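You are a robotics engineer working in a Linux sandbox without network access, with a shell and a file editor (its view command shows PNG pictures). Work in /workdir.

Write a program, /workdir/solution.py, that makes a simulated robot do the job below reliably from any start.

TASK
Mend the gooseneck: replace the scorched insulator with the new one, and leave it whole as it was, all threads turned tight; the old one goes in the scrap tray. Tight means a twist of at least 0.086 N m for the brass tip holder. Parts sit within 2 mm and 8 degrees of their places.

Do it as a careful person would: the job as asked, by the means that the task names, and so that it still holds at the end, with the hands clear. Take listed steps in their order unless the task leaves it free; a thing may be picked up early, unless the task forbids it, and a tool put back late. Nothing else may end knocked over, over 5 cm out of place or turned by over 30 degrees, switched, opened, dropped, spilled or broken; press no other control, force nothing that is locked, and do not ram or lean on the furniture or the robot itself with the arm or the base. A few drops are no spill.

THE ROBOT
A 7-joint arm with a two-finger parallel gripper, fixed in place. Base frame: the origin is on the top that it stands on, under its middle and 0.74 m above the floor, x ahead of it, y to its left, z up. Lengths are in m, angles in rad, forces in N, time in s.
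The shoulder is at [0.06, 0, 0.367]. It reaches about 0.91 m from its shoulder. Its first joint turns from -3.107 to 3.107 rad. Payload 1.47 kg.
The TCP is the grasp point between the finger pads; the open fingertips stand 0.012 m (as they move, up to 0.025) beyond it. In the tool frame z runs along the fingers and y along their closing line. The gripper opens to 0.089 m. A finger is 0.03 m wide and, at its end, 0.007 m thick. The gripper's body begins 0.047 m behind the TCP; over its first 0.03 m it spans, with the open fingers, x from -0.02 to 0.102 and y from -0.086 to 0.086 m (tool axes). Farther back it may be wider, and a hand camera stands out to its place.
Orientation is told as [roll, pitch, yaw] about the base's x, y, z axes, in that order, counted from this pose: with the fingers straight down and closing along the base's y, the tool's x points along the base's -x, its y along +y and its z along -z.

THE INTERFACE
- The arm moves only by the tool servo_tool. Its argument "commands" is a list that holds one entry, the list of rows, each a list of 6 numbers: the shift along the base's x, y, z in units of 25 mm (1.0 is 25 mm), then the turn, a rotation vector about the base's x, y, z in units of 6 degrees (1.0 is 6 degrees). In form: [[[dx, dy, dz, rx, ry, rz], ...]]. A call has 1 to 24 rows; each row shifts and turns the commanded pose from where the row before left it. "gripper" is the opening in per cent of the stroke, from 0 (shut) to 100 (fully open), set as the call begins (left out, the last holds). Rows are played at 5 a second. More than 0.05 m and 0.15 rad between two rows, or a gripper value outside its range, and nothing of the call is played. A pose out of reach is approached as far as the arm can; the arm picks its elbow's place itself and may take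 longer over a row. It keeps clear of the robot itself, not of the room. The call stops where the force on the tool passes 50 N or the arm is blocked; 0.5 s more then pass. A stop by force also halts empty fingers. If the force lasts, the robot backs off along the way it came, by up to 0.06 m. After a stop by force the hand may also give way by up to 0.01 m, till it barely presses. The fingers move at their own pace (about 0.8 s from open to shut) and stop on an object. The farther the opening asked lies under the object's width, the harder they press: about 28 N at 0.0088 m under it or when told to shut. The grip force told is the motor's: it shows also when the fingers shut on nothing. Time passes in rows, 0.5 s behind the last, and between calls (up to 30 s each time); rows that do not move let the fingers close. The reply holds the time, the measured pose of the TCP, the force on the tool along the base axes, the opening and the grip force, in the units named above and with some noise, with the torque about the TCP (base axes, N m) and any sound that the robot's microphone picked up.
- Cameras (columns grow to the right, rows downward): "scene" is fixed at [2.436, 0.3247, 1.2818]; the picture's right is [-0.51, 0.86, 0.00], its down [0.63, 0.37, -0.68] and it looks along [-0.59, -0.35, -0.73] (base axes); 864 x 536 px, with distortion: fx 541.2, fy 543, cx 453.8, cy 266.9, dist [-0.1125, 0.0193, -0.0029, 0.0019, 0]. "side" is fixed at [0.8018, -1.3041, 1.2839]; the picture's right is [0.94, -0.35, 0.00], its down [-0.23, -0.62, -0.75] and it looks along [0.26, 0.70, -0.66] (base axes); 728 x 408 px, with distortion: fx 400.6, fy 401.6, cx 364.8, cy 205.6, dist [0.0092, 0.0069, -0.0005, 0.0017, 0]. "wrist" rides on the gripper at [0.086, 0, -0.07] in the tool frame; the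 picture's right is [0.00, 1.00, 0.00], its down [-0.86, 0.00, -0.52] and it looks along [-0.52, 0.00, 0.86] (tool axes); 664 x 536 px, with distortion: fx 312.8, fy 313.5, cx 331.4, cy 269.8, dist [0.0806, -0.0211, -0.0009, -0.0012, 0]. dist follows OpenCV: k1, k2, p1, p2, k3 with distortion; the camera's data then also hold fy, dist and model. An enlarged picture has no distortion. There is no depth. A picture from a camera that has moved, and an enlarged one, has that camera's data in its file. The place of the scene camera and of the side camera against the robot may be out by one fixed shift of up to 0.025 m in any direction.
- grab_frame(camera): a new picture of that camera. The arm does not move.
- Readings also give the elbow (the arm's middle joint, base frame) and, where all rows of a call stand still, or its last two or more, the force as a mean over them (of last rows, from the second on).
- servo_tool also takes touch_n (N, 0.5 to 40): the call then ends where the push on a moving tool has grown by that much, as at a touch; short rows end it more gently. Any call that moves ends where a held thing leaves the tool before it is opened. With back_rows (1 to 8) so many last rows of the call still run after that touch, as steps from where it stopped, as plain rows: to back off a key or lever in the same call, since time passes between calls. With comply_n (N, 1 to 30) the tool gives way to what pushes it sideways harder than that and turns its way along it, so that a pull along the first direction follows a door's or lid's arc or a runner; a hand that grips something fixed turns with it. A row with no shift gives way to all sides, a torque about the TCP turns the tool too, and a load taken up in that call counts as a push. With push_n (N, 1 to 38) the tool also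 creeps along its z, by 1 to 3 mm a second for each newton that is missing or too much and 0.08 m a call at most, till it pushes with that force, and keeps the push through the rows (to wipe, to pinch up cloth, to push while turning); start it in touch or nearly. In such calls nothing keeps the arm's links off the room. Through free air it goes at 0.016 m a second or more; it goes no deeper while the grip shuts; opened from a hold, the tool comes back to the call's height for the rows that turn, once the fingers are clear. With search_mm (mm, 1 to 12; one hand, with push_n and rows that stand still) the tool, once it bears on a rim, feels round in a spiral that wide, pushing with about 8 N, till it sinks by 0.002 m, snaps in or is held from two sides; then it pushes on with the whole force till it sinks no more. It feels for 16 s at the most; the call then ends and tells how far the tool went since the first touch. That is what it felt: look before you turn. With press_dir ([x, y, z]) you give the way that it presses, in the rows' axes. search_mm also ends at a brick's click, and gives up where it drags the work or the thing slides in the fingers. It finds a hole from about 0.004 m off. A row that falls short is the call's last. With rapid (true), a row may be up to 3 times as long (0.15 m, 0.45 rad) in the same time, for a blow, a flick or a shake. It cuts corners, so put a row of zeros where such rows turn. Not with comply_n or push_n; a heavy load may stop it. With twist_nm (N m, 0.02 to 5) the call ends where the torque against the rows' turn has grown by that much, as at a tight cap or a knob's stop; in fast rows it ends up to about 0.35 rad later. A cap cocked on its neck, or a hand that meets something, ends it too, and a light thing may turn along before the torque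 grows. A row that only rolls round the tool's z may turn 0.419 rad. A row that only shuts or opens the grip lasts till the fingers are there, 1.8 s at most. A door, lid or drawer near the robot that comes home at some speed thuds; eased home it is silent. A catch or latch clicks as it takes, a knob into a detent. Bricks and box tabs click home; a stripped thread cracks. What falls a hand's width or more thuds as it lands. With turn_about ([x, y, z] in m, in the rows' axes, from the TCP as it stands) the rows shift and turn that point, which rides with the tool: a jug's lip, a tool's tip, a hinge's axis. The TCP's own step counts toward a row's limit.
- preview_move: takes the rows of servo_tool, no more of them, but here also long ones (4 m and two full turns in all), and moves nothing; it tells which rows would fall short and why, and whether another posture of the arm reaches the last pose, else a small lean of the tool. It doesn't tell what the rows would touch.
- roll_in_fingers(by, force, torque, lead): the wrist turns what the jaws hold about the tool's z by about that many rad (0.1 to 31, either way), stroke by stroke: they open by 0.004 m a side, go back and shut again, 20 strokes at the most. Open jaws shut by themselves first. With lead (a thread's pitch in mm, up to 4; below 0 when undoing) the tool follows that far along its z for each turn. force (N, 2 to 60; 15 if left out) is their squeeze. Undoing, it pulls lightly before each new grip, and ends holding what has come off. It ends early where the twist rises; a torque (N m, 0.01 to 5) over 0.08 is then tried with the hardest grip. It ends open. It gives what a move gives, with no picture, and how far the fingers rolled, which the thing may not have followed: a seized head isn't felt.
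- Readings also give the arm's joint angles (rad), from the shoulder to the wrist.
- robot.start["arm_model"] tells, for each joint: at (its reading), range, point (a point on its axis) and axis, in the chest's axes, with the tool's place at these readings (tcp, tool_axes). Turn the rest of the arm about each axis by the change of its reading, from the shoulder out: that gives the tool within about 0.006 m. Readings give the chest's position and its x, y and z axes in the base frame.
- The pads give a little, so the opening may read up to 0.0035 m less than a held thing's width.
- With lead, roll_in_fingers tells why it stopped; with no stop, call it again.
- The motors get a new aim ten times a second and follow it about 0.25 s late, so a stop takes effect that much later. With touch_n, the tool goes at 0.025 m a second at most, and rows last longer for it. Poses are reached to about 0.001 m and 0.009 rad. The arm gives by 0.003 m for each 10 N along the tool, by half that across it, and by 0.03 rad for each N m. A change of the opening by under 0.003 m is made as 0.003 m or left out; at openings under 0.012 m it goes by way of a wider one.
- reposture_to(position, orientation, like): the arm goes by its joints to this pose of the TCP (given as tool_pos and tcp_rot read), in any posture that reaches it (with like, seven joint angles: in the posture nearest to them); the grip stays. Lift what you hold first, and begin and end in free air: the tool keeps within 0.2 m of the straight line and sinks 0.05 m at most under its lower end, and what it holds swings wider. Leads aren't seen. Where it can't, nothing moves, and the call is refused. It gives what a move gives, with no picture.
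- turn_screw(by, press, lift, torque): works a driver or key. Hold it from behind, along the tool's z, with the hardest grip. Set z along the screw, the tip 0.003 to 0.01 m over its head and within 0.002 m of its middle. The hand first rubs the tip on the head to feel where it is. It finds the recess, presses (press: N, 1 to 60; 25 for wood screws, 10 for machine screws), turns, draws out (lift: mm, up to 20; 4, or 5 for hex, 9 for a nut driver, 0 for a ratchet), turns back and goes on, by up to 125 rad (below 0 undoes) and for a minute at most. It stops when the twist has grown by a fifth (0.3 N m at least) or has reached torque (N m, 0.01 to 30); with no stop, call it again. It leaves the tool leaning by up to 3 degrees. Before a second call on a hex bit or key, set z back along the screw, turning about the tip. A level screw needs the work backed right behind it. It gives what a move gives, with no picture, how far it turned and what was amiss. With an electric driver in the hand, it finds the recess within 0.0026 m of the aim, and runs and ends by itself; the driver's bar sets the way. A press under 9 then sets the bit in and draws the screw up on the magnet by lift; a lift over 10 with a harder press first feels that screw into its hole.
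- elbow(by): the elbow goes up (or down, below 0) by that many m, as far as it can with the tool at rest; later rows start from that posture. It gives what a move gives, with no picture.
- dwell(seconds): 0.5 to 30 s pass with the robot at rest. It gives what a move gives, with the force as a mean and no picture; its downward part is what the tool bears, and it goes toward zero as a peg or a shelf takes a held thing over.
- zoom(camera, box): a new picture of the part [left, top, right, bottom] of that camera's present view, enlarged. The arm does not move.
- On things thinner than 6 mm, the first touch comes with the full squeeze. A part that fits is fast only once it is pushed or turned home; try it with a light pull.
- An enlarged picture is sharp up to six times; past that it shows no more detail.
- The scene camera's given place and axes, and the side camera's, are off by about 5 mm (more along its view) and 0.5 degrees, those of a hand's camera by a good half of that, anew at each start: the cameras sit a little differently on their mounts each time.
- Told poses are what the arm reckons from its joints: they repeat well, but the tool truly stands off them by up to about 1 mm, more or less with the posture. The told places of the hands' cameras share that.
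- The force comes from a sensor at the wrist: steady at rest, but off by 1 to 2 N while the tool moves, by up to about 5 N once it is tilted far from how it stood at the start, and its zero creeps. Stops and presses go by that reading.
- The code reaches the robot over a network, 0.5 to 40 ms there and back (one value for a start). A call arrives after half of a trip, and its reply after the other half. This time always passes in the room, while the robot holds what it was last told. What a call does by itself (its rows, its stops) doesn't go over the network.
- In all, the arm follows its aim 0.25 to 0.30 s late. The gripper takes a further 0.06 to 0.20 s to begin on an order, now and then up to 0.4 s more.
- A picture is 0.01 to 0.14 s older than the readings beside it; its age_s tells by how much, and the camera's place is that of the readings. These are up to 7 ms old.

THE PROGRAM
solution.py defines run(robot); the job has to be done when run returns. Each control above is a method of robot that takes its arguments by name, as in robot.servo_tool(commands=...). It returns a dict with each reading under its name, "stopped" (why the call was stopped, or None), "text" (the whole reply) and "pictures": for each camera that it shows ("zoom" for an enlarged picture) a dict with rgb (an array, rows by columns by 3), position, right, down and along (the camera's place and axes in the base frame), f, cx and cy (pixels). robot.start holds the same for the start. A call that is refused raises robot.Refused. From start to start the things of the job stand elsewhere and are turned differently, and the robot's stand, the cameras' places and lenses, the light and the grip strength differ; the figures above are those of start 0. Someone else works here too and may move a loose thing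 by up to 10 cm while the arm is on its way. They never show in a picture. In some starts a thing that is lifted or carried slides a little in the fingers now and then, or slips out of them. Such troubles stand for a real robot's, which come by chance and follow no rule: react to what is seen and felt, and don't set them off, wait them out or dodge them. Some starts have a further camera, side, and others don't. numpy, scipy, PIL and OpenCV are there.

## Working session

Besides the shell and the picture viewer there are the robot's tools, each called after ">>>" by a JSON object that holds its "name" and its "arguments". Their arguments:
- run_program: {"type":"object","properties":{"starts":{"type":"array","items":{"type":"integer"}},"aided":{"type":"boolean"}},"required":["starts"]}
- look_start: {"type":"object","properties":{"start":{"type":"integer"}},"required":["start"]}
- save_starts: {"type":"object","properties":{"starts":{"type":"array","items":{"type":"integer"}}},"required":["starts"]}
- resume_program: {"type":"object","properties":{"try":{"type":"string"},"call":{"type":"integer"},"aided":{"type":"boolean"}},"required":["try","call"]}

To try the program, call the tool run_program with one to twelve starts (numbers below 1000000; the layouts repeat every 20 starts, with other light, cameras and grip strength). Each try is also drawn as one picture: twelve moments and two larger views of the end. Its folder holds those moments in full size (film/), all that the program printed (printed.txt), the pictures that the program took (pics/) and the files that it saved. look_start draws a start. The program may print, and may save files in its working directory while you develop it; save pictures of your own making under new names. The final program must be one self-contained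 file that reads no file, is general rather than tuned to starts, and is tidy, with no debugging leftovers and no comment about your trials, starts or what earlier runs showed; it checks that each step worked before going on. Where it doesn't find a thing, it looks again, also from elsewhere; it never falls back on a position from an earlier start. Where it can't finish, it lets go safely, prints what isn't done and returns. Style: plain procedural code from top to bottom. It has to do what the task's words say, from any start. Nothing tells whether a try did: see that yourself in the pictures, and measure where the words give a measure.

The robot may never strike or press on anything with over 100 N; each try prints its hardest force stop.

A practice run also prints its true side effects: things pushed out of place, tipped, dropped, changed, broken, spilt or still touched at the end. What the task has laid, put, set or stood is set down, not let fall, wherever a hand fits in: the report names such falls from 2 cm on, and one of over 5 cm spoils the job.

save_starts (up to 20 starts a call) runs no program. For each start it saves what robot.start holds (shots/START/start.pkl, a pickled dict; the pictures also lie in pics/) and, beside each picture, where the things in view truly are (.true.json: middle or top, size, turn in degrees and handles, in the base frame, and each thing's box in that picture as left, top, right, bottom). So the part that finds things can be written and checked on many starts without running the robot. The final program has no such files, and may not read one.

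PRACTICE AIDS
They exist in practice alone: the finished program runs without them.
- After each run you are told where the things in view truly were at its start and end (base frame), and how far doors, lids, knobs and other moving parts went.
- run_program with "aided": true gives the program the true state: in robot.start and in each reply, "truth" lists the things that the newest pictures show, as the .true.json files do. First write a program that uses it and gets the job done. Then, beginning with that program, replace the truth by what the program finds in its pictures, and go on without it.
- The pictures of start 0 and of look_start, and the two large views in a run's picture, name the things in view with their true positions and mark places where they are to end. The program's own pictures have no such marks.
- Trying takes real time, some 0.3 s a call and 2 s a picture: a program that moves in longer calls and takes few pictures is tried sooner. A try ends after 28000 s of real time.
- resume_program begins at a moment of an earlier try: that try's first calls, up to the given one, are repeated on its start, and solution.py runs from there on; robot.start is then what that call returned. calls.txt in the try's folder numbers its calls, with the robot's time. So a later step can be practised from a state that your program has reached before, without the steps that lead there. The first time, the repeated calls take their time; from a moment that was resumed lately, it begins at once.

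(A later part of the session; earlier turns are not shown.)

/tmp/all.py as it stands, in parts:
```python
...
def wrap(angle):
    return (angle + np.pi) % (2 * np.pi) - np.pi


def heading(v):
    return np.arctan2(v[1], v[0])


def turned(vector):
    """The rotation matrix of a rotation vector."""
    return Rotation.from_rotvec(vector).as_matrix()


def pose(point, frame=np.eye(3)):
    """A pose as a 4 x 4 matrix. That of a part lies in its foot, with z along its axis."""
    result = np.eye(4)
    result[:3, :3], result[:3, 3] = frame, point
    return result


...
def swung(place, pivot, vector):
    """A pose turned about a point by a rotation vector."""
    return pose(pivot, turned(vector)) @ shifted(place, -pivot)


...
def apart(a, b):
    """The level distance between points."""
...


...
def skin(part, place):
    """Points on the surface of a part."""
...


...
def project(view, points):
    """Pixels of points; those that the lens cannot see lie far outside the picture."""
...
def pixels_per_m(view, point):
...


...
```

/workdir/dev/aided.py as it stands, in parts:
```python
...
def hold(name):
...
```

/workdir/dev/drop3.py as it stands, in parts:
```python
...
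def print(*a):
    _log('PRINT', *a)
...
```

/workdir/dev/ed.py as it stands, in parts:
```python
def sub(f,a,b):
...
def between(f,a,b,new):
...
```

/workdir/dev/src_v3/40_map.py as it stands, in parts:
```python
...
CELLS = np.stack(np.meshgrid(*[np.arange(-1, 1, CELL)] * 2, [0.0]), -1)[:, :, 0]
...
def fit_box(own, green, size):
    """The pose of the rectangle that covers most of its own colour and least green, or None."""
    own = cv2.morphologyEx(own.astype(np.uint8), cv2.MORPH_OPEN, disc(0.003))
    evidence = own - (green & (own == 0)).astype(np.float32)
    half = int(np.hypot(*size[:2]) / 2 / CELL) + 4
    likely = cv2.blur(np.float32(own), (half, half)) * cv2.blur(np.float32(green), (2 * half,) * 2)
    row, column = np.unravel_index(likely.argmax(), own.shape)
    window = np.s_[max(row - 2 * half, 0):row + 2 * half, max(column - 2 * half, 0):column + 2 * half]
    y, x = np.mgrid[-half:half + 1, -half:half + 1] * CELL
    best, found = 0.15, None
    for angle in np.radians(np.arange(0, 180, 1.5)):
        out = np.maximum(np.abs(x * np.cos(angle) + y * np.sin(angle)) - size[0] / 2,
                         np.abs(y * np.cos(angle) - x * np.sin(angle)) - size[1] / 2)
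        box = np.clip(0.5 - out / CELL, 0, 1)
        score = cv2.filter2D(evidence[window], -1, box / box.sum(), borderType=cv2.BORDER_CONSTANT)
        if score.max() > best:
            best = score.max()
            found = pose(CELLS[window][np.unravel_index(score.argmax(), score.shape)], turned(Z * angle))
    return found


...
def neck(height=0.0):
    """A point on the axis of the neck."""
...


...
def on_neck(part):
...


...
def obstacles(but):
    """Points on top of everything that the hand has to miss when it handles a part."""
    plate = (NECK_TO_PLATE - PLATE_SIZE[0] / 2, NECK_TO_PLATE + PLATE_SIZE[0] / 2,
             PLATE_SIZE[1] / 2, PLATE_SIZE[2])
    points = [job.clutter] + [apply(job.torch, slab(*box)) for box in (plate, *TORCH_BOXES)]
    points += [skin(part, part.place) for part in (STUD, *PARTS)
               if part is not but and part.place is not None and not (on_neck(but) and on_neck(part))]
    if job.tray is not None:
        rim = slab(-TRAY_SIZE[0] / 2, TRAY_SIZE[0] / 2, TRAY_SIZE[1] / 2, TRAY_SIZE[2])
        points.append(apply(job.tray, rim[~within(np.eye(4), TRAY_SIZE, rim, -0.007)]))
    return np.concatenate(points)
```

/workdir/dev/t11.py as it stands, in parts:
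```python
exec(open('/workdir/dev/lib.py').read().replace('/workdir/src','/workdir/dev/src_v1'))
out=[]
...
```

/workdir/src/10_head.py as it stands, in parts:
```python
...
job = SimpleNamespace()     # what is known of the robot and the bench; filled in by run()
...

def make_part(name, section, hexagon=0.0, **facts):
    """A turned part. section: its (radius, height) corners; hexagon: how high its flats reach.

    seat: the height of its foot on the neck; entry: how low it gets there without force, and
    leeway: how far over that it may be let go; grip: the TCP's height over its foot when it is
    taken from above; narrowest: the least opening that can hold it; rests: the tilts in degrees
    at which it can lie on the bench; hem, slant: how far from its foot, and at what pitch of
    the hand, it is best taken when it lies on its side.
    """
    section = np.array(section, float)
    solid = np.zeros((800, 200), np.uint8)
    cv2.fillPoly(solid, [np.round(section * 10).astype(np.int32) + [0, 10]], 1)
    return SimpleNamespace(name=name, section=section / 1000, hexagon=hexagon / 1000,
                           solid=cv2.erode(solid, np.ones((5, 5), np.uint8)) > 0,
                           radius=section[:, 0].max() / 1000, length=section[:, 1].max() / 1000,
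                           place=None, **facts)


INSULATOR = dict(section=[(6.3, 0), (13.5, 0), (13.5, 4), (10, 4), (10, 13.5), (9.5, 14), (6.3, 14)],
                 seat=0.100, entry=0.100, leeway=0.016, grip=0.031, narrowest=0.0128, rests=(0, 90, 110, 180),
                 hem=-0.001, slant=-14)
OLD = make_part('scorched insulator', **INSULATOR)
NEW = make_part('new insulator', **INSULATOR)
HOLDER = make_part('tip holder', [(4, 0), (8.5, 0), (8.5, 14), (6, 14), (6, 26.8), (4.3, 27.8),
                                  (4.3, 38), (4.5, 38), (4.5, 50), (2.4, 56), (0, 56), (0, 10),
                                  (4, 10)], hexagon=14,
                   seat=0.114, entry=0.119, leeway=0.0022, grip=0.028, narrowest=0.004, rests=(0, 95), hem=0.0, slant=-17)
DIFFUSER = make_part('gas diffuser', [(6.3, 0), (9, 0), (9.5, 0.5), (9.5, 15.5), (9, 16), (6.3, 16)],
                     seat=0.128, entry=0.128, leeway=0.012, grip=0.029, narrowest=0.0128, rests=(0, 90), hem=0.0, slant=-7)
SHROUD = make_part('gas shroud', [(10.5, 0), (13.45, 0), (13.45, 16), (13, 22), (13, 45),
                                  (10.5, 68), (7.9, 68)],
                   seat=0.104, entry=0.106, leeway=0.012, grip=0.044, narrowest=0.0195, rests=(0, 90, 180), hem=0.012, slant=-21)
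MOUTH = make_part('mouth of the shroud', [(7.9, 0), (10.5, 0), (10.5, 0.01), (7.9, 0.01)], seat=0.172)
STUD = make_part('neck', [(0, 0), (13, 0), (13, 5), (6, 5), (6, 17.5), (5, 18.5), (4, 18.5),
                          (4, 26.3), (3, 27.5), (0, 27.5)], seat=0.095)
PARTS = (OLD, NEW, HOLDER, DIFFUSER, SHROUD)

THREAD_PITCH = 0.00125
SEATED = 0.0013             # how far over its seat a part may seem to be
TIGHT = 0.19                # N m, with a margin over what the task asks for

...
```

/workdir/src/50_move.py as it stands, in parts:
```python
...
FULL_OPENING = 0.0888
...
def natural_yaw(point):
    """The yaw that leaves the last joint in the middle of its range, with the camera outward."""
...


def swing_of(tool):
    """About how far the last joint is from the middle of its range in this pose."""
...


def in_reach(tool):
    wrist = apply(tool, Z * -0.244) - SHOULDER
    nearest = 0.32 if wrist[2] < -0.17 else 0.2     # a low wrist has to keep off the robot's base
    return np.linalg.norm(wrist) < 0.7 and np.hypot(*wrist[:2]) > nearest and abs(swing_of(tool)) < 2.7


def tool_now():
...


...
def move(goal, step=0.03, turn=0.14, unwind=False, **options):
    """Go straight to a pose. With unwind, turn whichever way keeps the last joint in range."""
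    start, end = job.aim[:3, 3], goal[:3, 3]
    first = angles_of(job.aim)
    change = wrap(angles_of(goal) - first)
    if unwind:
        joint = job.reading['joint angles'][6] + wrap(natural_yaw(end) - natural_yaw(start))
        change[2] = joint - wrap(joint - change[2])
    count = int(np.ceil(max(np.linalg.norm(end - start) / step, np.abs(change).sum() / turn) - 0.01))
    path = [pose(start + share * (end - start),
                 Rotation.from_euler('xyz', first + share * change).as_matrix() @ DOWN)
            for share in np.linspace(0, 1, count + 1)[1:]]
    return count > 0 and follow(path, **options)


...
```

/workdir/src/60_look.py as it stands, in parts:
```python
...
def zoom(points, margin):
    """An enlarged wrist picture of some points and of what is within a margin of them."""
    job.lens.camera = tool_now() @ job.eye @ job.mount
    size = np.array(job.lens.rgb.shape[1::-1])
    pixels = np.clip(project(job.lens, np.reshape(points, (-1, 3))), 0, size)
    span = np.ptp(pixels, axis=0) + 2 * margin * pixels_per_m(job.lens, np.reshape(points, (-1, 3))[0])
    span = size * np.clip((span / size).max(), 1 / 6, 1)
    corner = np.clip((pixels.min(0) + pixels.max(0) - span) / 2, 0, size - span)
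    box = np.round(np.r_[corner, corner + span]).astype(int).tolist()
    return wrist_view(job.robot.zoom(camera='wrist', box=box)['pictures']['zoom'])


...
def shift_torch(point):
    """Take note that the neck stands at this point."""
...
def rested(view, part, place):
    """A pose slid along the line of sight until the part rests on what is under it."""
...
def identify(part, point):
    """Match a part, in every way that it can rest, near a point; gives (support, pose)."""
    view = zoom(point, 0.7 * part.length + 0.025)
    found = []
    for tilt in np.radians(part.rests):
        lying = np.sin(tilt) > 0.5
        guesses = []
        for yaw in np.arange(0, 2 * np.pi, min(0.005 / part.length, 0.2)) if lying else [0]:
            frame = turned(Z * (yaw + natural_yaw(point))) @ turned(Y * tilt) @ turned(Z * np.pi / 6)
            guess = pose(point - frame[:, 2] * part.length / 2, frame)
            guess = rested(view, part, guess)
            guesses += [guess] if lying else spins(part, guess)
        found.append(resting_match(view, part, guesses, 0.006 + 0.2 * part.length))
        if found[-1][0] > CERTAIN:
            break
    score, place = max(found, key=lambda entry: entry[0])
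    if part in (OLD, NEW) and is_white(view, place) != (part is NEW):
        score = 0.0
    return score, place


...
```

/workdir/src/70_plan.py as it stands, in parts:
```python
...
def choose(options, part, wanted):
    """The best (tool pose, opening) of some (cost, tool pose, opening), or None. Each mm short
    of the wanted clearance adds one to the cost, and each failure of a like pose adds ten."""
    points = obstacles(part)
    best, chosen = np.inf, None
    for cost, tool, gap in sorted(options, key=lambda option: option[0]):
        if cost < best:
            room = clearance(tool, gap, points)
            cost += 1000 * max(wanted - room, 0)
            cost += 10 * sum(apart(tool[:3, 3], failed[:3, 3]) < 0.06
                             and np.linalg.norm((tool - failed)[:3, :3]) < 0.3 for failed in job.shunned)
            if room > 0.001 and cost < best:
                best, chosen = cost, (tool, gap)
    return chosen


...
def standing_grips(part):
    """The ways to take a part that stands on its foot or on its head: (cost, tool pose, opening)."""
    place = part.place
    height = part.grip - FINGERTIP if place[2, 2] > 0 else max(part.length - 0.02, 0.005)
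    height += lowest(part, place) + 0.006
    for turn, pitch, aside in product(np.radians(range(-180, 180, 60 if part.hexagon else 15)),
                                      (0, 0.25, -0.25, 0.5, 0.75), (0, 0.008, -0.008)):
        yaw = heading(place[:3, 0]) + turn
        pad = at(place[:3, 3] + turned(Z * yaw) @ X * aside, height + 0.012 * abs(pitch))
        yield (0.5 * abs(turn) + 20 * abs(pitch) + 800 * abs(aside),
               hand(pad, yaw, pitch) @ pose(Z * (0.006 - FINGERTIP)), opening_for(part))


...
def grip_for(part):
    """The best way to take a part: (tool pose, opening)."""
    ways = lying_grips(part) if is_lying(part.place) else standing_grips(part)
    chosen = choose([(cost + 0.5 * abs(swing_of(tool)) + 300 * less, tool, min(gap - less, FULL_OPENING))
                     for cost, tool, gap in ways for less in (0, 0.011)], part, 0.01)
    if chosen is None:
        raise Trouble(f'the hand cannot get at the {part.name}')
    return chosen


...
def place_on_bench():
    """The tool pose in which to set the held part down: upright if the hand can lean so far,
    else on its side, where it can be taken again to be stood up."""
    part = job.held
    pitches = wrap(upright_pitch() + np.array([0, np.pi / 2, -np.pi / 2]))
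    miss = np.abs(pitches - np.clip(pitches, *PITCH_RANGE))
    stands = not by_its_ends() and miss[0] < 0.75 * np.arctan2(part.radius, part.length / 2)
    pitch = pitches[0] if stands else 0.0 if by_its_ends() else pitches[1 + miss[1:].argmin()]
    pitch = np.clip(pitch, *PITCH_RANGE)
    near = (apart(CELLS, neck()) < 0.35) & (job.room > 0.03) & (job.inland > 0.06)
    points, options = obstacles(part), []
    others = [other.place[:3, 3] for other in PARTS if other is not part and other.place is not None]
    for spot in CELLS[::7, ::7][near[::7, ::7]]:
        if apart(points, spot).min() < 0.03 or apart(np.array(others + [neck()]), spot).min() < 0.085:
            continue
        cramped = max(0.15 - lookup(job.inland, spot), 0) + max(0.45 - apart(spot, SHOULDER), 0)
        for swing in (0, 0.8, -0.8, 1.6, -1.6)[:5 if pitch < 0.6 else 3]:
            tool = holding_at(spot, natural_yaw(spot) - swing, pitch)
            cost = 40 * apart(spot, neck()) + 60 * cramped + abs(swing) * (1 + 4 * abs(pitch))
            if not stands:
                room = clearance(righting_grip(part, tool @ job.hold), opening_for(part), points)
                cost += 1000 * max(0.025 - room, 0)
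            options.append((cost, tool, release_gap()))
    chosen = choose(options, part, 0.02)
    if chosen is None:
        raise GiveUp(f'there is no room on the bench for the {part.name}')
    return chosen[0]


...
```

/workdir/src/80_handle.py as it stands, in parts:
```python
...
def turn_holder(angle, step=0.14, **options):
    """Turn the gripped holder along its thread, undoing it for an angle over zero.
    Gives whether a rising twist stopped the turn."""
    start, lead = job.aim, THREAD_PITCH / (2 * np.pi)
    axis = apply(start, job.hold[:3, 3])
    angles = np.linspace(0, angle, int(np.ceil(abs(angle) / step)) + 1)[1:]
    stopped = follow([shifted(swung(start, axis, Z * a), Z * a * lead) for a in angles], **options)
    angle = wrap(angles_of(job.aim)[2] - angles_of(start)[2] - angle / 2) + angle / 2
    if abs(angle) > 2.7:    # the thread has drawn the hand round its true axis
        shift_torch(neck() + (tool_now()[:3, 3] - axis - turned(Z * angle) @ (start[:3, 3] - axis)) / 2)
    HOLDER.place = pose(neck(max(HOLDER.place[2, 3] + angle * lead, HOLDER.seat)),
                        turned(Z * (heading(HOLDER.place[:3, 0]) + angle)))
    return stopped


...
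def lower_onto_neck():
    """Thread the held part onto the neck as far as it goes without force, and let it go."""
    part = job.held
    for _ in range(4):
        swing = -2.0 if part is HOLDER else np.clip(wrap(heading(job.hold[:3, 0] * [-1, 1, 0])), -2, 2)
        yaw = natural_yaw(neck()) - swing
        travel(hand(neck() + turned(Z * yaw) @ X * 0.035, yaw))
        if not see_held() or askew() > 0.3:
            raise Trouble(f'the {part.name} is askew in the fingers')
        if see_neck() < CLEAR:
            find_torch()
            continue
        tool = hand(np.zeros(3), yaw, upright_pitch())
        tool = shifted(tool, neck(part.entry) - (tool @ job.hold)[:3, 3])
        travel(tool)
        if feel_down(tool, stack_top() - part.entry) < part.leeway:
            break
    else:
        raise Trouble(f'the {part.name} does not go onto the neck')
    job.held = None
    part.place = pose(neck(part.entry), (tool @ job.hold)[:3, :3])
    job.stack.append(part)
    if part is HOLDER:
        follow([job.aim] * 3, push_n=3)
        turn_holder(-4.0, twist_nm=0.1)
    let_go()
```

```bash
cd /workdir; cat > /tmp/e3.py <<'EOF'
import sys; sys.path.insert(0,'/workdir/dev')
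from ed import *
between('10_head.py','def make_part(','PARTS = (OLD','''def make_part(name, section, hexagon=0.0, **facts):
    """A turned part, by the (radius, height) corners of its section and the height of its flats.

    seat       the height of its foot when it is home on the neck
    entry      how low its foot gets on the neck without force
    leeway     how far over that it may be let go
    grip       the TCP's height over its foot when it is taken from above
    narrowest  the least opening that can hold it
    rests      the tilts, in degrees, at which it can rest on the bench
    hem, slant how far from its foot, and at what pitch in degrees, it is best taken when it lies
    """
    section = np.array(section, float)
    solid = np.zeros((800, 200), np.uint8)
    cv2.fillPoly(solid, [np.round(section * 10).astype(np.int32) + [0, 10]], 1)
    return SimpleNamespace(name=name, section=section / 1000, hexagon=hexagon / 1000,
                           solid=cv2.erode(solid, np.ones((5, 5), np.uint8)) > 0,
                           radius=section[:, 0].max() / 1000, length=section[:, 1].max() / 1000,
                           place=None, **facts)


OLD, NEW = (make_part(f'{state} insulator',
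                      [(6.3, 0), (13.5, 0), (13.5, 4), (10, 4), (10, 13.5), (9.5, 14), (6.3, 14)],
                      seat=0.100, entry=0.100, leeway=0.016, grip=0.031, narrowest=0.0128,
                      rests=(0, 90, 110, 180), hem=-0.001, slant=-14)
            for state in ('scorched', 'new'))
HOLDER = make_part('tip holder',
                   [(4, 0), (8.5, 0), (8.5, 14), (6, 14), (6, 26.8), (4.3, 27.8), (4.3, 38),
                    (4.5, 38), (4.5, 50), (2.4, 56), (0, 56), (0, 10), (4, 10)], hexagon=14,
                   seat=0.114, entry=0.119, leeway=0.0022, grip=0.028, narrowest=0.004,
                   rests=(0, 95), hem=0.0, slant=-17)
DIFFUSER = make_part('gas diffuser',
                     [(6.3, 0), (9, 0), (9.5, 0.5), (9.5, 15.5), (9, 16), (6.3, 16)],
                     seat=0.128, entry=0.128, leeway=0.012, grip=0.029, narrowest=0.0128,
                     rests=(0, 90), hem=0.0, slant=-7)
SHROUD = make_part('gas shroud',
                   [(10.5, 0), (13.45, 0), (13.45, 16), (13, 22), (13, 45), (10.5, 68), (7.9, 68)],
                   seat=0.104, entry=0.106, leeway=0.012, grip=0.044, narrowest=0.0195,
                   rests=(0, 90, 180), hem=0.012, slant=-21)
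MOUTH = make_part('mouth of the shroud', [(7.9, 0), (10.5, 0), (10.5, 0.01), (7.9, 0.01)],
                  seat=0.172)
STUD = make_part('neck', [(0, 0), (13, 0), (13, 5), (6, 5), (6, 17.5), (5, 18.5), (4, 18.5),
                          (4, 26.3), (3, 27.5), (0, 27.5)], seat=0.095)
''')
sub('40_map.py','''    window = np.s_[max(row - 2 * half, 0):row + 2 * half, max(column - 2 * half, 0):column + 2 * half]
''','''    window = tuple(slice(max(index - 2 * half, 0), index + 2 * half)
                   for index in np.unravel_index(likely.argmax(), own.shape))
''')
sub('40_map.py','''    row, column = np.unravel_index(likely.argmax(), own.shape)
''','')
sub('40_map.py','''            best = score.max()
            found = pose(CELLS[window][np.unravel_index(score.argmax(), score.shape)], turned(Z * angle))
''','''            centre = CELLS[window][np.unravel_index(score.argmax(), score.shape)]
            best, found = score.max(), pose(centre, turned(Z * angle))
''')
sub('40_map.py','''    points += [skin(part, part.place) for part in (STUD, *PARTS)
               if part is not but and part.place is not None and not (on_neck(but) and on_neck(part))]
''','''    points += [skin(part, part.place) for part in (STUD, *PARTS)
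               if part is not but and part.place is not None
               and not (on_neck(but) and on_neck(part))]
''')
sub('50_move.py','''    return np.linalg.norm(wrist) < 0.7 and np.hypot(*wrist[:2]) > nearest and abs(swing_of(tool)) < 2.7
''','''    return (np.linalg.norm(wrist) < 0.7 and np.hypot(*wrist[:2]) > nearest
            and abs(swing_of(tool)) < 2.7)
''')
sub('50_move.py','''    part = job.held
    if part is not None and (job.reading['finger_gap'] < part.narrowest or 'left the tool' in stopped):
''','''    part, gap = job.held, job.reading['finger_gap']
    if part is not None and (gap < part.narrowest or 'left the tool' in stopped):
''')
sub('50_move.py','''    count = int(np.ceil(max(np.linalg.norm(end - start) / step, np.abs(change).sum() / turn) - 0.01))
''','''    rows = max(np.linalg.norm(end - start) / step, np.abs(change).sum() / turn)
    count = int(np.ceil(rows - 0.01))
''')
sub('60_look.py','''    pixels = np.clip(project(job.lens, np.reshape(points, (-1, 3))), 0, size)
    span = np.ptp(pixels, axis=0) + 2 * margin * pixels_per_m(job.lens, np.reshape(points, (-1, 3))[0])
''','''    points = np.reshape(points, (-1, 3))
    pixels = np.clip(project(job.lens, points), 0, size)
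    span = np.ptp(pixels, axis=0) + 2 * margin * pixels_per_m(job.lens, points[0])
''')
sub('60_look.py','''            frame = turned(Z * (yaw + natural_yaw(point))) @ turned(Y * tilt) @ turned(Z * np.pi / 6)
            guess = pose(point - frame[:, 2] * part.length / 2, frame)
            guess = rested(view, part, guess)
''','''            frame = Rotation.from_euler('ZYZ', [yaw + natural_yaw(point), tilt, np.pi / 6])
            frame = frame.as_matrix()
            guess = rested(view, part, pose(point - frame[:, 2] * part.length / 2, frame))
''')
sub('70_plan.py','''            cost += 10 * sum(apart(tool[:3, 3], failed[:3, 3]) < 0.06
                             and np.linalg.norm((tool - failed)[:3, :3]) < 0.3 for failed in job.shunned)
''','''            cost += 10 * sum(apart(tool[:3, 3], failed[:3, 3]) < 0.06
                             and np.linalg.norm((tool - failed)[:3, :3]) < 0.3
                             for failed in job.shunned)
''')
sub('70_plan.py','''    """The ways to take a part that stands on its foot or on its head: (cost, tool pose, opening)."""''','''    """The ways to take a part that stands on its foot or its head: (cost, tool pose, opening)."""''')
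sub('70_plan.py','''    chosen = choose([(cost + 0.5 * abs(swing_of(tool)) + 300 * less, tool, min(gap - less, FULL_OPENING))
                     for cost, tool, gap in ways for less in (0, 0.011)], part, 0.01)
''','''    options = [(cost + 0.5 * abs(swing_of(tool)) + 300 * less, tool, min(gap - less, FULL_OPENING))
               for cost, tool, gap in ways for less in (0, 0.011)]
    chosen = choose(options, part, 0.01)
''')
sub('70_plan.py','''    others = [other.place[:3, 3] for other in PARTS if other is not part and other.place is not None]
''','''    others = np.array([other.place[:3, 3] for other in (STUD, *PARTS)
                       if other is not part and other.place is not None])
''')
sub('70_plan.py','apart(np.array(others + [neck()]), spot).min() < 0.085','apart(others, spot).min() < 0.085')
sub('80_handle.py','''        shift_torch(neck() + (tool_now()[:3, 3] - axis - turned(Z * angle) @ (start[:3, 3] - axis)) / 2)
''','''        drawn = (tool_now() - swung(start, axis, Z * angle))[:3, 3]
        shift_torch(neck() + drawn / 2)
''')
sub('80_handle.py','''        swing = -2.0 if part is HOLDER else np.clip(wrap(heading(job.hold[:3, 0] * [-1, 1, 0])), -2, 2)
        yaw = natural_yaw(neck()) - swing
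''','''        swing = -2.0 if part is HOLDER else heading(job.hold[:3, 0] * [-1, 1, 0])
        yaw = natural_yaw(neck()) - np.clip(swing, -2, 2)
''')
EOF
python /tmp/e3.py; awk 'length>100{print FILENAME": "FNR": "length}' src/*.py; python - <<'EOF'
import numpy as np
from scipy.spatial.transform import Rotation as R
a,b,c=0.3,1.1,0.5
print(np.abs(R.from_euler('ZYZ',[a,b,c]).as_matrix()-R.from_rotvec([0,0,a]).as_matrix()@R.from_rotvec([0,b,0]).as_matrix()@R.from_rotvec([0,0,c]).as_matrix()).max())
EOF
./mk.sh final
```

```text
2.220446049250313e-16
1522 solution.py
```

>>> {"name": "run_program", "arguments": {"starts": [1000,1001,1002,1003,1004,1005,1006,1007,1008,1009,1010,1011], "aided": false}}

```text
start 1000: the program ran to its end; ended at 538 s after 302 calls; force stops 0; side effects: none; picture: runs/036_start1000/film.png
truly, at the start (base frame, m): new insulator middle [0.406, 0.118, 0.007], turned -152.0 degrees; copper gas shroud middle [0.53, 0.205, 0.138], turned -175.0 degrees; scorched insulator middle [0.53, 0.205, 0.107], turned -175.0 degrees; scrap tray top [0.672, 0.29, 0.004], turned 45.0 degrees; fittings pack middle [0.212, -0.127, 0.013], turned 131.0 degrees
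truly, at the end (base frame, m): new insulator middle [0.53, 0.205, 0.107], turned -159.0 degrees; brass tip holder middle [0.53, 0.205, 0.142], turned 31.0 degrees; copper gas shroud middle [0.53, 0.205, 0.138], turned -173.0 degrees; scorched insulator middle [0.672, 0.29, 0.011], turned 142.0 degrees; scrap tray top [0.672, 0.29, 0.004], turned 45.0 degrees; scrap tray middle [0.672, 0.29, 0.015], turned 45.0 degrees; torch gooseneck middle [0.431, 0.196, 0.061], turned -175.0 degrees
truly, parts that move: brown mailer right inner wall turns from 90 (shut) to 0 (open) degrees: 0 at the start, 0 to 0 on the way, 0 at the end; brown mailer right wall top turns from 90 (shut) to 0 (open) degrees: 0 at the start, 0 to 0 on the way, 0 at the end
The gooseneck is mended.

start 1001: the program ran to its end; ended at 524 s after 300 calls; force stops 0; side effects: none; picture: runs/036_start1001/film.png
truly, at the start (base frame, m): new insulator middle [0.273, 0.331, 0.007], turned -73.0 degrees; brass tip holder middle [0.23, 0.47, 0.142], turned -130.0 degrees; copper gas shroud middle [0.23, 0.47, 0.138], turned -130.0 degrees; scorched insulator middle [0.23, 0.47, 0.107], turned -130.0 degrees; scrap tray top [0.27, 0.63, 0.004], turned 90.0 degrees; torch gooseneck middle [0.166, 0.393, 0.061], turned -130.0 degrees
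truly, at the end (base frame, m): new insulator middle [0.23, 0.47, 0.107], turned -90.0 degrees; brass tip holder middle [0.23, 0.47, 0.142], turned -163.0 degrees; copper gas shroud middle [0.23, 0.47, 0.138], turned -128.0 degrees; scorched insulator middle [0.269, 0.631, 0.011], turned 171.0 degrees; scrap tray top [0.27, 0.63, 0.004], turned 90.0 degrees; scrap tray middle [0.27, 0.63, 0.015], turned 90.0 degrees; torch gooseneck middle [0.166, 0.393, 0.061], turned -130.0 degrees
truly, parts that move: brown mailer right inner wall turns from 90 (shut) to 0 (open) degrees: 0 at the start, 0 to 0 on the way, 0 at the end; brown mailer right wall top turns from 90 (shut) to 0 (open) degrees: 0 at the start, 0 to 0 on the way, 0 at the end
The gooseneck is mended.

start 1002: the program ran to its end; ended at 528 s after 311 calls; force stops 0; side effects: none; picture: runs/036_start1002/film.png
truly, at the start (base frame, m): new insulator middle [0.447, 0.18, 0.007], turned -167.0 degrees; brass tip holder middle [0.53, 0.276, 0.142], turned -175.0 degrees; copper gas shroud middle [0.53, 0.276, 0.138], turned -175.0 degrees; scorched insulator middle [0.53, 0.276, 0.107], turned -175.0 degrees; scrap tray top [0.672, 0.361, 0.004], turned 45.0 degrees; torch gooseneck middle [0.431, 0.267, 0.061], turned -175.0 degrees; leaflet middle [0.238, 0.481, 0.133], turned 40.0 degrees
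truly, at the end (base frame, m): new insulator middle [0.531, 0.276, 0.107], turned 168.0 degrees; brass tip holder middle [0.53, 0.276, 0.142], turned -82.0 degrees; copper gas shroud middle [0.53, 0.276, 0.138], turned -173.0 degrees; scorched insulator middle [0.67, 0.363, 0.011], turned 122.0 degrees; scrap tray top [0.672, 0.361, 0.004], turned 45.0 degrees; scrap tray middle [0.672, 0.361, 0.015], turned 45.0 degrees; torch gooseneck middle [0.431, 0.267, 0.061], turned -175.0 degrees
truly, parts that move: brown mailer right inner wall turns from 90 (shut) to 0 (open) degrees: 0 at the start, 0 to 0 on the way, 0 at the end
The gooseneck is mended.

start 1003: the program ran to its end; ended at 521 s after 300 calls; force stops 0; side effects: none; picture: runs/036_start1003/film.png
truly, at the start (base frame, m): new insulator middle [0.37, 0.434, 0.007], turned -58.0 degrees; brass tip holder middle [0.23, 0.52, 0.142], turned -130.0 degrees; copper gas shroud middle [0.23, 0.52, 0.138], turned -130.0 degrees; scorched insulator middle [0.23, 0.52, 0.107], turned -130.0 degrees; scrap tray top [0.27, 0.68, 0.004], turned 90.0 degrees; leaflet middle [-0.105, 0.444, 0.133], turned 95.0 degrees; torch gooseneck middle [0.166, 0.443, 0.061], turned -130.0 degrees
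truly, at the end (base frame, m): new insulator middle [0.231, 0.519, 0.107], turned -72.0 degrees; brass tip holder middle [0.231, 0.519, 0.142], turned 80.0 degrees; copper gas shroud middle [0.231, 0.519, 0.138], turned -124.0 degrees; scorched insulator middle [0.27, 0.68, 0.011], turned 171.0 degrees; scrap tray top [0.27, 0.68, 0.004], turned 90.0 degrees; scrap tray middle [0.27, 0.68, 0.015], turned 90.0 degrees; torch gooseneck middle [0.166, 0.443, 0.061], turned -130.0 degrees
truly, parts that move: brown mailer right inner wall turns from 90 (shut) to 0 (open) degrees: 0 at the start, 0 to 0 on the way, 0 at the end
The gooseneck is mended.

start 1004: the program ran to its end; ended at 535 s after 301 calls; force stops 0; side effects: none; picture: runs/036_start1004/film.png
truly, at the start (base frame, m): new insulator middle [0.201, 0.302, 0.007], turned -99.0 degrees; brass tip holder middle [0.23, 0.47, 0.142], turned -130.0 degrees; copper gas shroud middle [0.23, 0.47, 0.138], turned -130.0 degrees; scorched insulator middle [0.23, 0.47, 0.107], turned -130.0 degrees; scrap tray top [0.27, 0.63, 0.004], turned 90.0 degrees; torch gooseneck middle [0.166, 0.393, 0.061], turned -130.0 degrees; leaflet middle [-0.14, 0.441, 0.133], turned 95.0 degrees
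truly, at the end (base frame, m): new insulator middle [0.23, 0.469, 0.107], turned -122.0 degrees; brass tip holder middle [0.23, 0.469, 0.142], turned 77.0 degrees; copper gas shroud middle [0.23, 0.469, 0.138], turned -126.0 degrees; scorched insulator middle [0.27, 0.633, 0.011], turned 173.0 degrees; scrap tray top [0.27, 0.63, 0.004], turned 90.0 degrees; scrap tray middle [0.27, 0.63, 0.015], turned 90.0 degrees; torch gooseneck middle [0.166, 0.393, 0.061], turned -130.0 degrees
truly, parts that move: brown mailer right inner wall turns from 90 (shut) to 0 (open) degrees: 0 at the start, 0 to 0 on the way, 0 at the end; brown mailer right wall top turns from 90 (shut) to 0 (open) degrees: 0 at the start, 0 to 0 on the way, 0 at the end; brown mailer right outer wall turns from 90 (shut) to 0 (open) degrees: 0 at the start, 0 to 0 on the way, 0 at the end; brown mailer right back ear turns from 90 (shut) to 0 (open) degrees: 0 at the start, 0 to 0 on the way, 0 at the end
The gooseneck is mended.

start 1005: the program ran to its end; ended at 525 s after 301 calls; force stops 0; side effects: none; picture: runs/036_start1005/film.png
truly, at the start (base frame, m): new insulator middle [0.287, 0.509, 0.007], turned -73.0 degrees; copper gas shroud middle [0.18, 0.52, 0.138], turned -130.0 degrees; scorched insulator middle [0.18, 0.52, 0.107], turned -130.0 degrees; scrap tray top [0.22, 0.68, 0.004], turned 90.0 degrees; leaflet middle [-0.191, 0.522, 0.133], turned 90.0 degrees; torch gooseneck middle [0.116, 0.443, 0.061], turned -130.0 degrees
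truly, at the end (base frame, m): new insulator middle [0.181, 0.52, 0.107], turned -94.0 degrees; brass tip holder middle [0.181, 0.52, 0.142], turned 83.0 degrees; copper gas shroud middle [0.181, 0.52, 0.138], turned -128.0 degrees; scorched insulator middle [0.221, 0.671, 0.011], turned 156.0 degrees; scrap tray top [0.22, 0.68, 0.004], turned 90.0 degrees; scrap tray middle [0.22, 0.68, 0.015], turned 90.0 degrees; torch gooseneck middle [0.116, 0.443, 0.061], turned -130.0 degrees
truly, parts that move: brown mailer right inner wall turns from 90 (shut) to 0 (open) degrees: 0 at the start, 0 to 0 on the way, 0 at the end
The gooseneck is mended.

start 1006: the program ran to its end; ended at 530 s after 304 calls; force stops 0; side effects: none; picture: runs/036_start1006/film.png
truly, at the start (base frame, m): new insulator middle [0.352, 0.116, 0.007], turned -139.0 degrees; brass tip holder middle [0.53, 0.205, 0.142], turned -175.0 degrees; copper gas shroud middle [0.53, 0.205, 0.138], turned -175.0 degrees; scorched insulator middle [0.53, 0.205, 0.107], turned -175.0 degrees; scrap tray top [0.672, 0.29, 0.004], turned 45.0 degrees; torch gooseneck middle [0.431, 0.196, 0.061], turned -175.0 degrees
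truly, at the end (base frame, m): new insulator middle [0.531, 0.205, 0.107], turned -147.0 degrees; brass tip holder middle [0.531, 0.205, 0.142], turned 31.0 degrees; copper gas shroud middle [0.531, 0.205, 0.138], turned -175.0 degrees; scorched insulator middle [0.674, 0.291, 0.011], turned 140.0 degrees; scrap tray top [0.672, 0.29, 0.004], turned 45.0 degrees; scrap tray middle [0.672, 0.29, 0.015], turned 45.0 degrees; torch gooseneck middle [0.431, 0.196, 0.061], turned -175.0 degrees
truly, parts that move: brown mailer right inner wall turns from 90 (shut) to 0 (open) degrees: 0 at the start, 0 to 0 on the way, 0 at the end; brown mailer right back ear turns from 90 (shut) to 0 (open) degrees: 0 at the start, 0 to 0 on the way, 0 at the end; brown mailer right outer wall turns from 90 (shut) to 0 (open) degrees: 0 at the start, 0 to 0 on the way, 0 at the end
The gooseneck is mended.

start 1007: the program ran to its end; ended at 527 s after 302 calls; force stops 0; side effects: none; picture: runs/036_start1007/film.png
truly, at the start (base frame, m): new insulator middle [0.42, 0.052, 0.007], turned -160.0 degrees; brass tip holder middle [0.53, 0.205, 0.142], turned -175.0 degrees; copper gas shroud middle [0.53, 0.205, 0.138], turned -175.0 degrees; scorched insulator middle [0.53, 0.205, 0.107], turned -175.0 degrees; scrap tray top [0.672, 0.29, 0.004], turned 45.0 degrees; torch gooseneck middle [0.431, 0.196, 0.061], turned -175.0 degrees
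truly, at the end (base frame, m): new insulator middle [0.53, 0.205, 0.107], turned -174.0 degrees; brass tip holder middle [0.53, 0.204, 0.142], turned 32.0 degrees; copper gas shroud middle [0.53, 0.204, 0.138], turned -172.0 degrees; scorched insulator middle [0.673, 0.291, 0.011], turned 141.0 degrees; scrap tray top [0.672, 0.29, 0.004], turned 45.0 degrees; scrap tray middle [0.672, 0.29, 0.015], turned 45.0 degrees; torch gooseneck middle [0.43, 0.196, 0.061], turned -175.0 degrees
truly, parts that move: brown mailer right inner wall turns from 90 (shut) to 0 (open) degrees: 0 at the start, 0 to 0 on the way, 0 at the end; brown mailer right wall top turns from 90 (shut) to 0 (open) degrees: 0 at the start, 0 to 0 on the way, 0 at the end; brown mailer right outer wall turns from 90 (shut) to 0 (open) degrees: 0 at the start, 0 to 0 on the way, 0 at the end; brown mailer right front ear turns from 90 (shut) to 0 (open) degrees: -0 at the start, -0 to -0 on the way, -0 at the end; brown mailer right back ear turns from 90 (shut) to 0 (open) degrees: 0 at the start, 0 to 0 on the way, 0 at the end
The gooseneck is mended.

start 1008: the program ran to its end; ended at 561 s after 328 calls; force stops 0; side effects: none; picture: runs/036_start1008/film.png
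truly, at the start (base frame, m): new insulator middle [0.22, 0.494, 0.007], turned -65.0 degrees; copper gas shroud middle [0.18, 0.57, 0.138], turned -130.0 degrees; scrap tray top [0.22, 0.73, 0.004], turned 90.0 degrees
truly, at the end (base frame, m): new insulator middle [0.18, 0.569, 0.107], turned -88.0 degrees; brass tip holder middle [0.181, 0.569, 0.142], turned 85.0 degrees; copper gas shroud middle [0.181, 0.569, 0.138], turned -128.0 degrees; scorched insulator middle [0.218, 0.732, 0.011], turned -113.0 degrees; scrap tray top [0.22, 0.731, 0.004], turned 90.0 degrees; scrap tray middle [0.22, 0.731, 0.015], turned 90.0 degrees; torch gooseneck middle [0.116, 0.493, 0.061], turned -130.0 degrees; leaflet middle [-0.155, 0.528, 0.133], turned 84.0 degrees
truly, parts that move: brown mailer right inner wall turns from 90 (shut) to 0 (open) degrees: 0 at the start, 0 to 0 on the way, 0 at the end; brown mailer right wall top turns from 90 (shut) to 0 (open) degrees: 0 at the start, 0 to 0 on the way, 0 at the end; brown mailer right outer wall turns from 90 (shut) to 0 (open) degrees: 0 at the start, 0 to 0 on the way, 0 at the end; brown mailer right front ear turns from 90 (shut) to 0 (open) degrees: -0 at the start, -0 to -0 on the way, -0 at the end; brown mailer front wall turns from 90 (shut) to 0 (open) degrees: 0 at the start, 0 to 0 on the way, 0 at the end; brown mailer right back ear turns from 90 (shut) to 0 (open) degrees: 0 at the start, 0 to 0 on the way, 0 at the end; brown mailer back wall turns from 90 (shut) to 0 (open) degrees: -0 at the start, -0 to -0 on the way, -0 at the end; brown mailer left front ear turns from 90 (shut) to 0 (open) degrees: -0 at the start, -0 to -0 on the way, -0 at the end
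Trying again: the new insulator is no longer where it was.
The gooseneck is mended.

start 1009: the program ran to its end; ended at 536 s after 310 calls; force stops 0; side effects: none; picture: runs/036_start1009/film.png
truly, at the start (base frame, m): new insulator middle [0.385, 0.463, 0.007], turned -74.0 degrees; copper gas shroud middle [0.28, 0.47, 0.138], turned -130.0 degrees; scorched insulator middle [0.28, 0.47, 0.107], turned -130.0 degrees; scrap tray top [0.32, 0.63, 0.004], turned 90.0 degrees
truly, at the end (base frame, m): new insulator middle [0.28, 0.469, 0.107], turned -95.0 degrees; brass tip holder middle [0.28, 0.469, 0.142], turned 73.0 degrees; copper gas shroud middle [0.28, 0.47, 0.138], turned -129.0 degrees; scorched insulator middle [0.318, 0.631, 0.011], turned -170.0 degrees; scrap tray top [0.32, 0.63, 0.004], turned 90.0 degrees; scrap tray middle [0.32, 0.63, 0.015], turned 90.0 degrees; torch gooseneck middle [0.215, 0.393, 0.061], turned -130.0 degrees
truly, parts that move: brown mailer right inner wall turns from 90 (shut) to 0 (open) degrees: 0 at the start, 0 to 0 on the way, 0 at the end
The gooseneck is mended.

start 1010: the program ran to its end; ended at 546 s after 315 calls; force stops 0; side effects: none; picture: runs/036_start1010/film.png
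truly, at the start (base frame, m): new insulator middle [0.36, 0.402, 0.007], turned -98.0 degrees; copper gas shroud middle [0.28, 0.47, 0.138], turned -130.0 degrees; scorched insulator middle [0.28, 0.47, 0.107], turned -130.0 degrees; scrap tray top [0.32, 0.63, 0.004], turned 90.0 degrees; torch gooseneck middle [0.216, 0.393, 0.061], turned -130.0 degrees
truly, at the end (base frame, m): new insulator middle [0.28, 0.469, 0.107], turned -117.0 degrees; brass tip holder middle [0.28, 0.469, 0.142], turned 132.0 degrees; copper gas shroud middle [0.28, 0.469, 0.138], turned -129.0 degrees; scorched insulator middle [0.321, 0.633, 0.011], turned -170.0 degrees; scrap tray top [0.32, 0.63, 0.004], turned 90.0 degrees; scrap tray middle [0.32, 0.63, 0.015], turned 90.0 degrees; torch gooseneck middle [0.216, 0.393, 0.061], turned -130.0 degrees; leaflet middle [-0.048, 0.485, 0.133], turned 94.0 degrees
truly, parts that move: brown mailer right inner wall turns from 90 (shut) to 0 (open) degrees: 0 at the start, 0 to 0 on the way, 0 at the end; brown mailer right wall top turns from 90 (shut) to 0 (open) degrees: 0 at the start, 0 to 0 on the way, 0 at the end
Trying again: the new insulator is no longer where it was.
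The gooseneck is mended.

start 1011: the program ran to its end; ended at 525 s after 301 calls; force stops 0; side effects: none; picture: runs/036_start1011/film.png
truly, at the start (base frame, m): new insulator middle [0.473, 0.096, 0.007], turned -99.0 degrees; brass tip holder middle [0.53, 0.276, 0.142], turned -175.0 degrees; copper gas shroud middle [0.53, 0.276, 0.138], turned -175.0 degrees; scorched insulator middle [0.53, 0.276, 0.107], turned -175.0 degrees; scrap tray top [0.672, 0.361, 0.004], turned 45.0 degrees; torch gooseneck middle [0.431, 0.267, 0.061], turned -175.0 degrees; leaflet middle [0.196, 0.445, 0.133], turned 42.0 degrees
truly, at the end (base frame, m): new insulator middle [0.53, 0.276, 0.107], turned -113.0 degrees; brass tip holder middle [0.53, 0.275, 0.142], turned 38.0 degrees; copper gas shroud middle [0.53, 0.275, 0.138], turned -172.0 degrees; scorched insulator middle [0.672, 0.362, 0.011], turned 126.0 degrees; scrap tray top [0.672, 0.361, 0.004], turned 45.0 degrees; scrap tray middle [0.672, 0.361, 0.015], turned 45.0 degrees; torch gooseneck middle [0.43, 0.267, 0.061], turned -175.0 degrees
truly, parts that move: brown mailer right inner wall turns from 90 (shut) to 0 (open) degrees: 0 at the start, 0 to 0 on the way, 0 at the end; brown mailer right wall top turns from 90 (shut) to 0 (open) degrees: 0 at the start, 0 to 0 on the way, 0 at the end; brown mailer right front ear turns from 90 (shut) to 0 (open) degrees: -0 at the start, -0 to -0 on the way, -0 at the end; brown mailer right outer wall turns from 90 (shut) to 0 (open) degrees: 0 at the start, 0 to 0 on the way, 0 at the end
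The gooseneck is mended.
```

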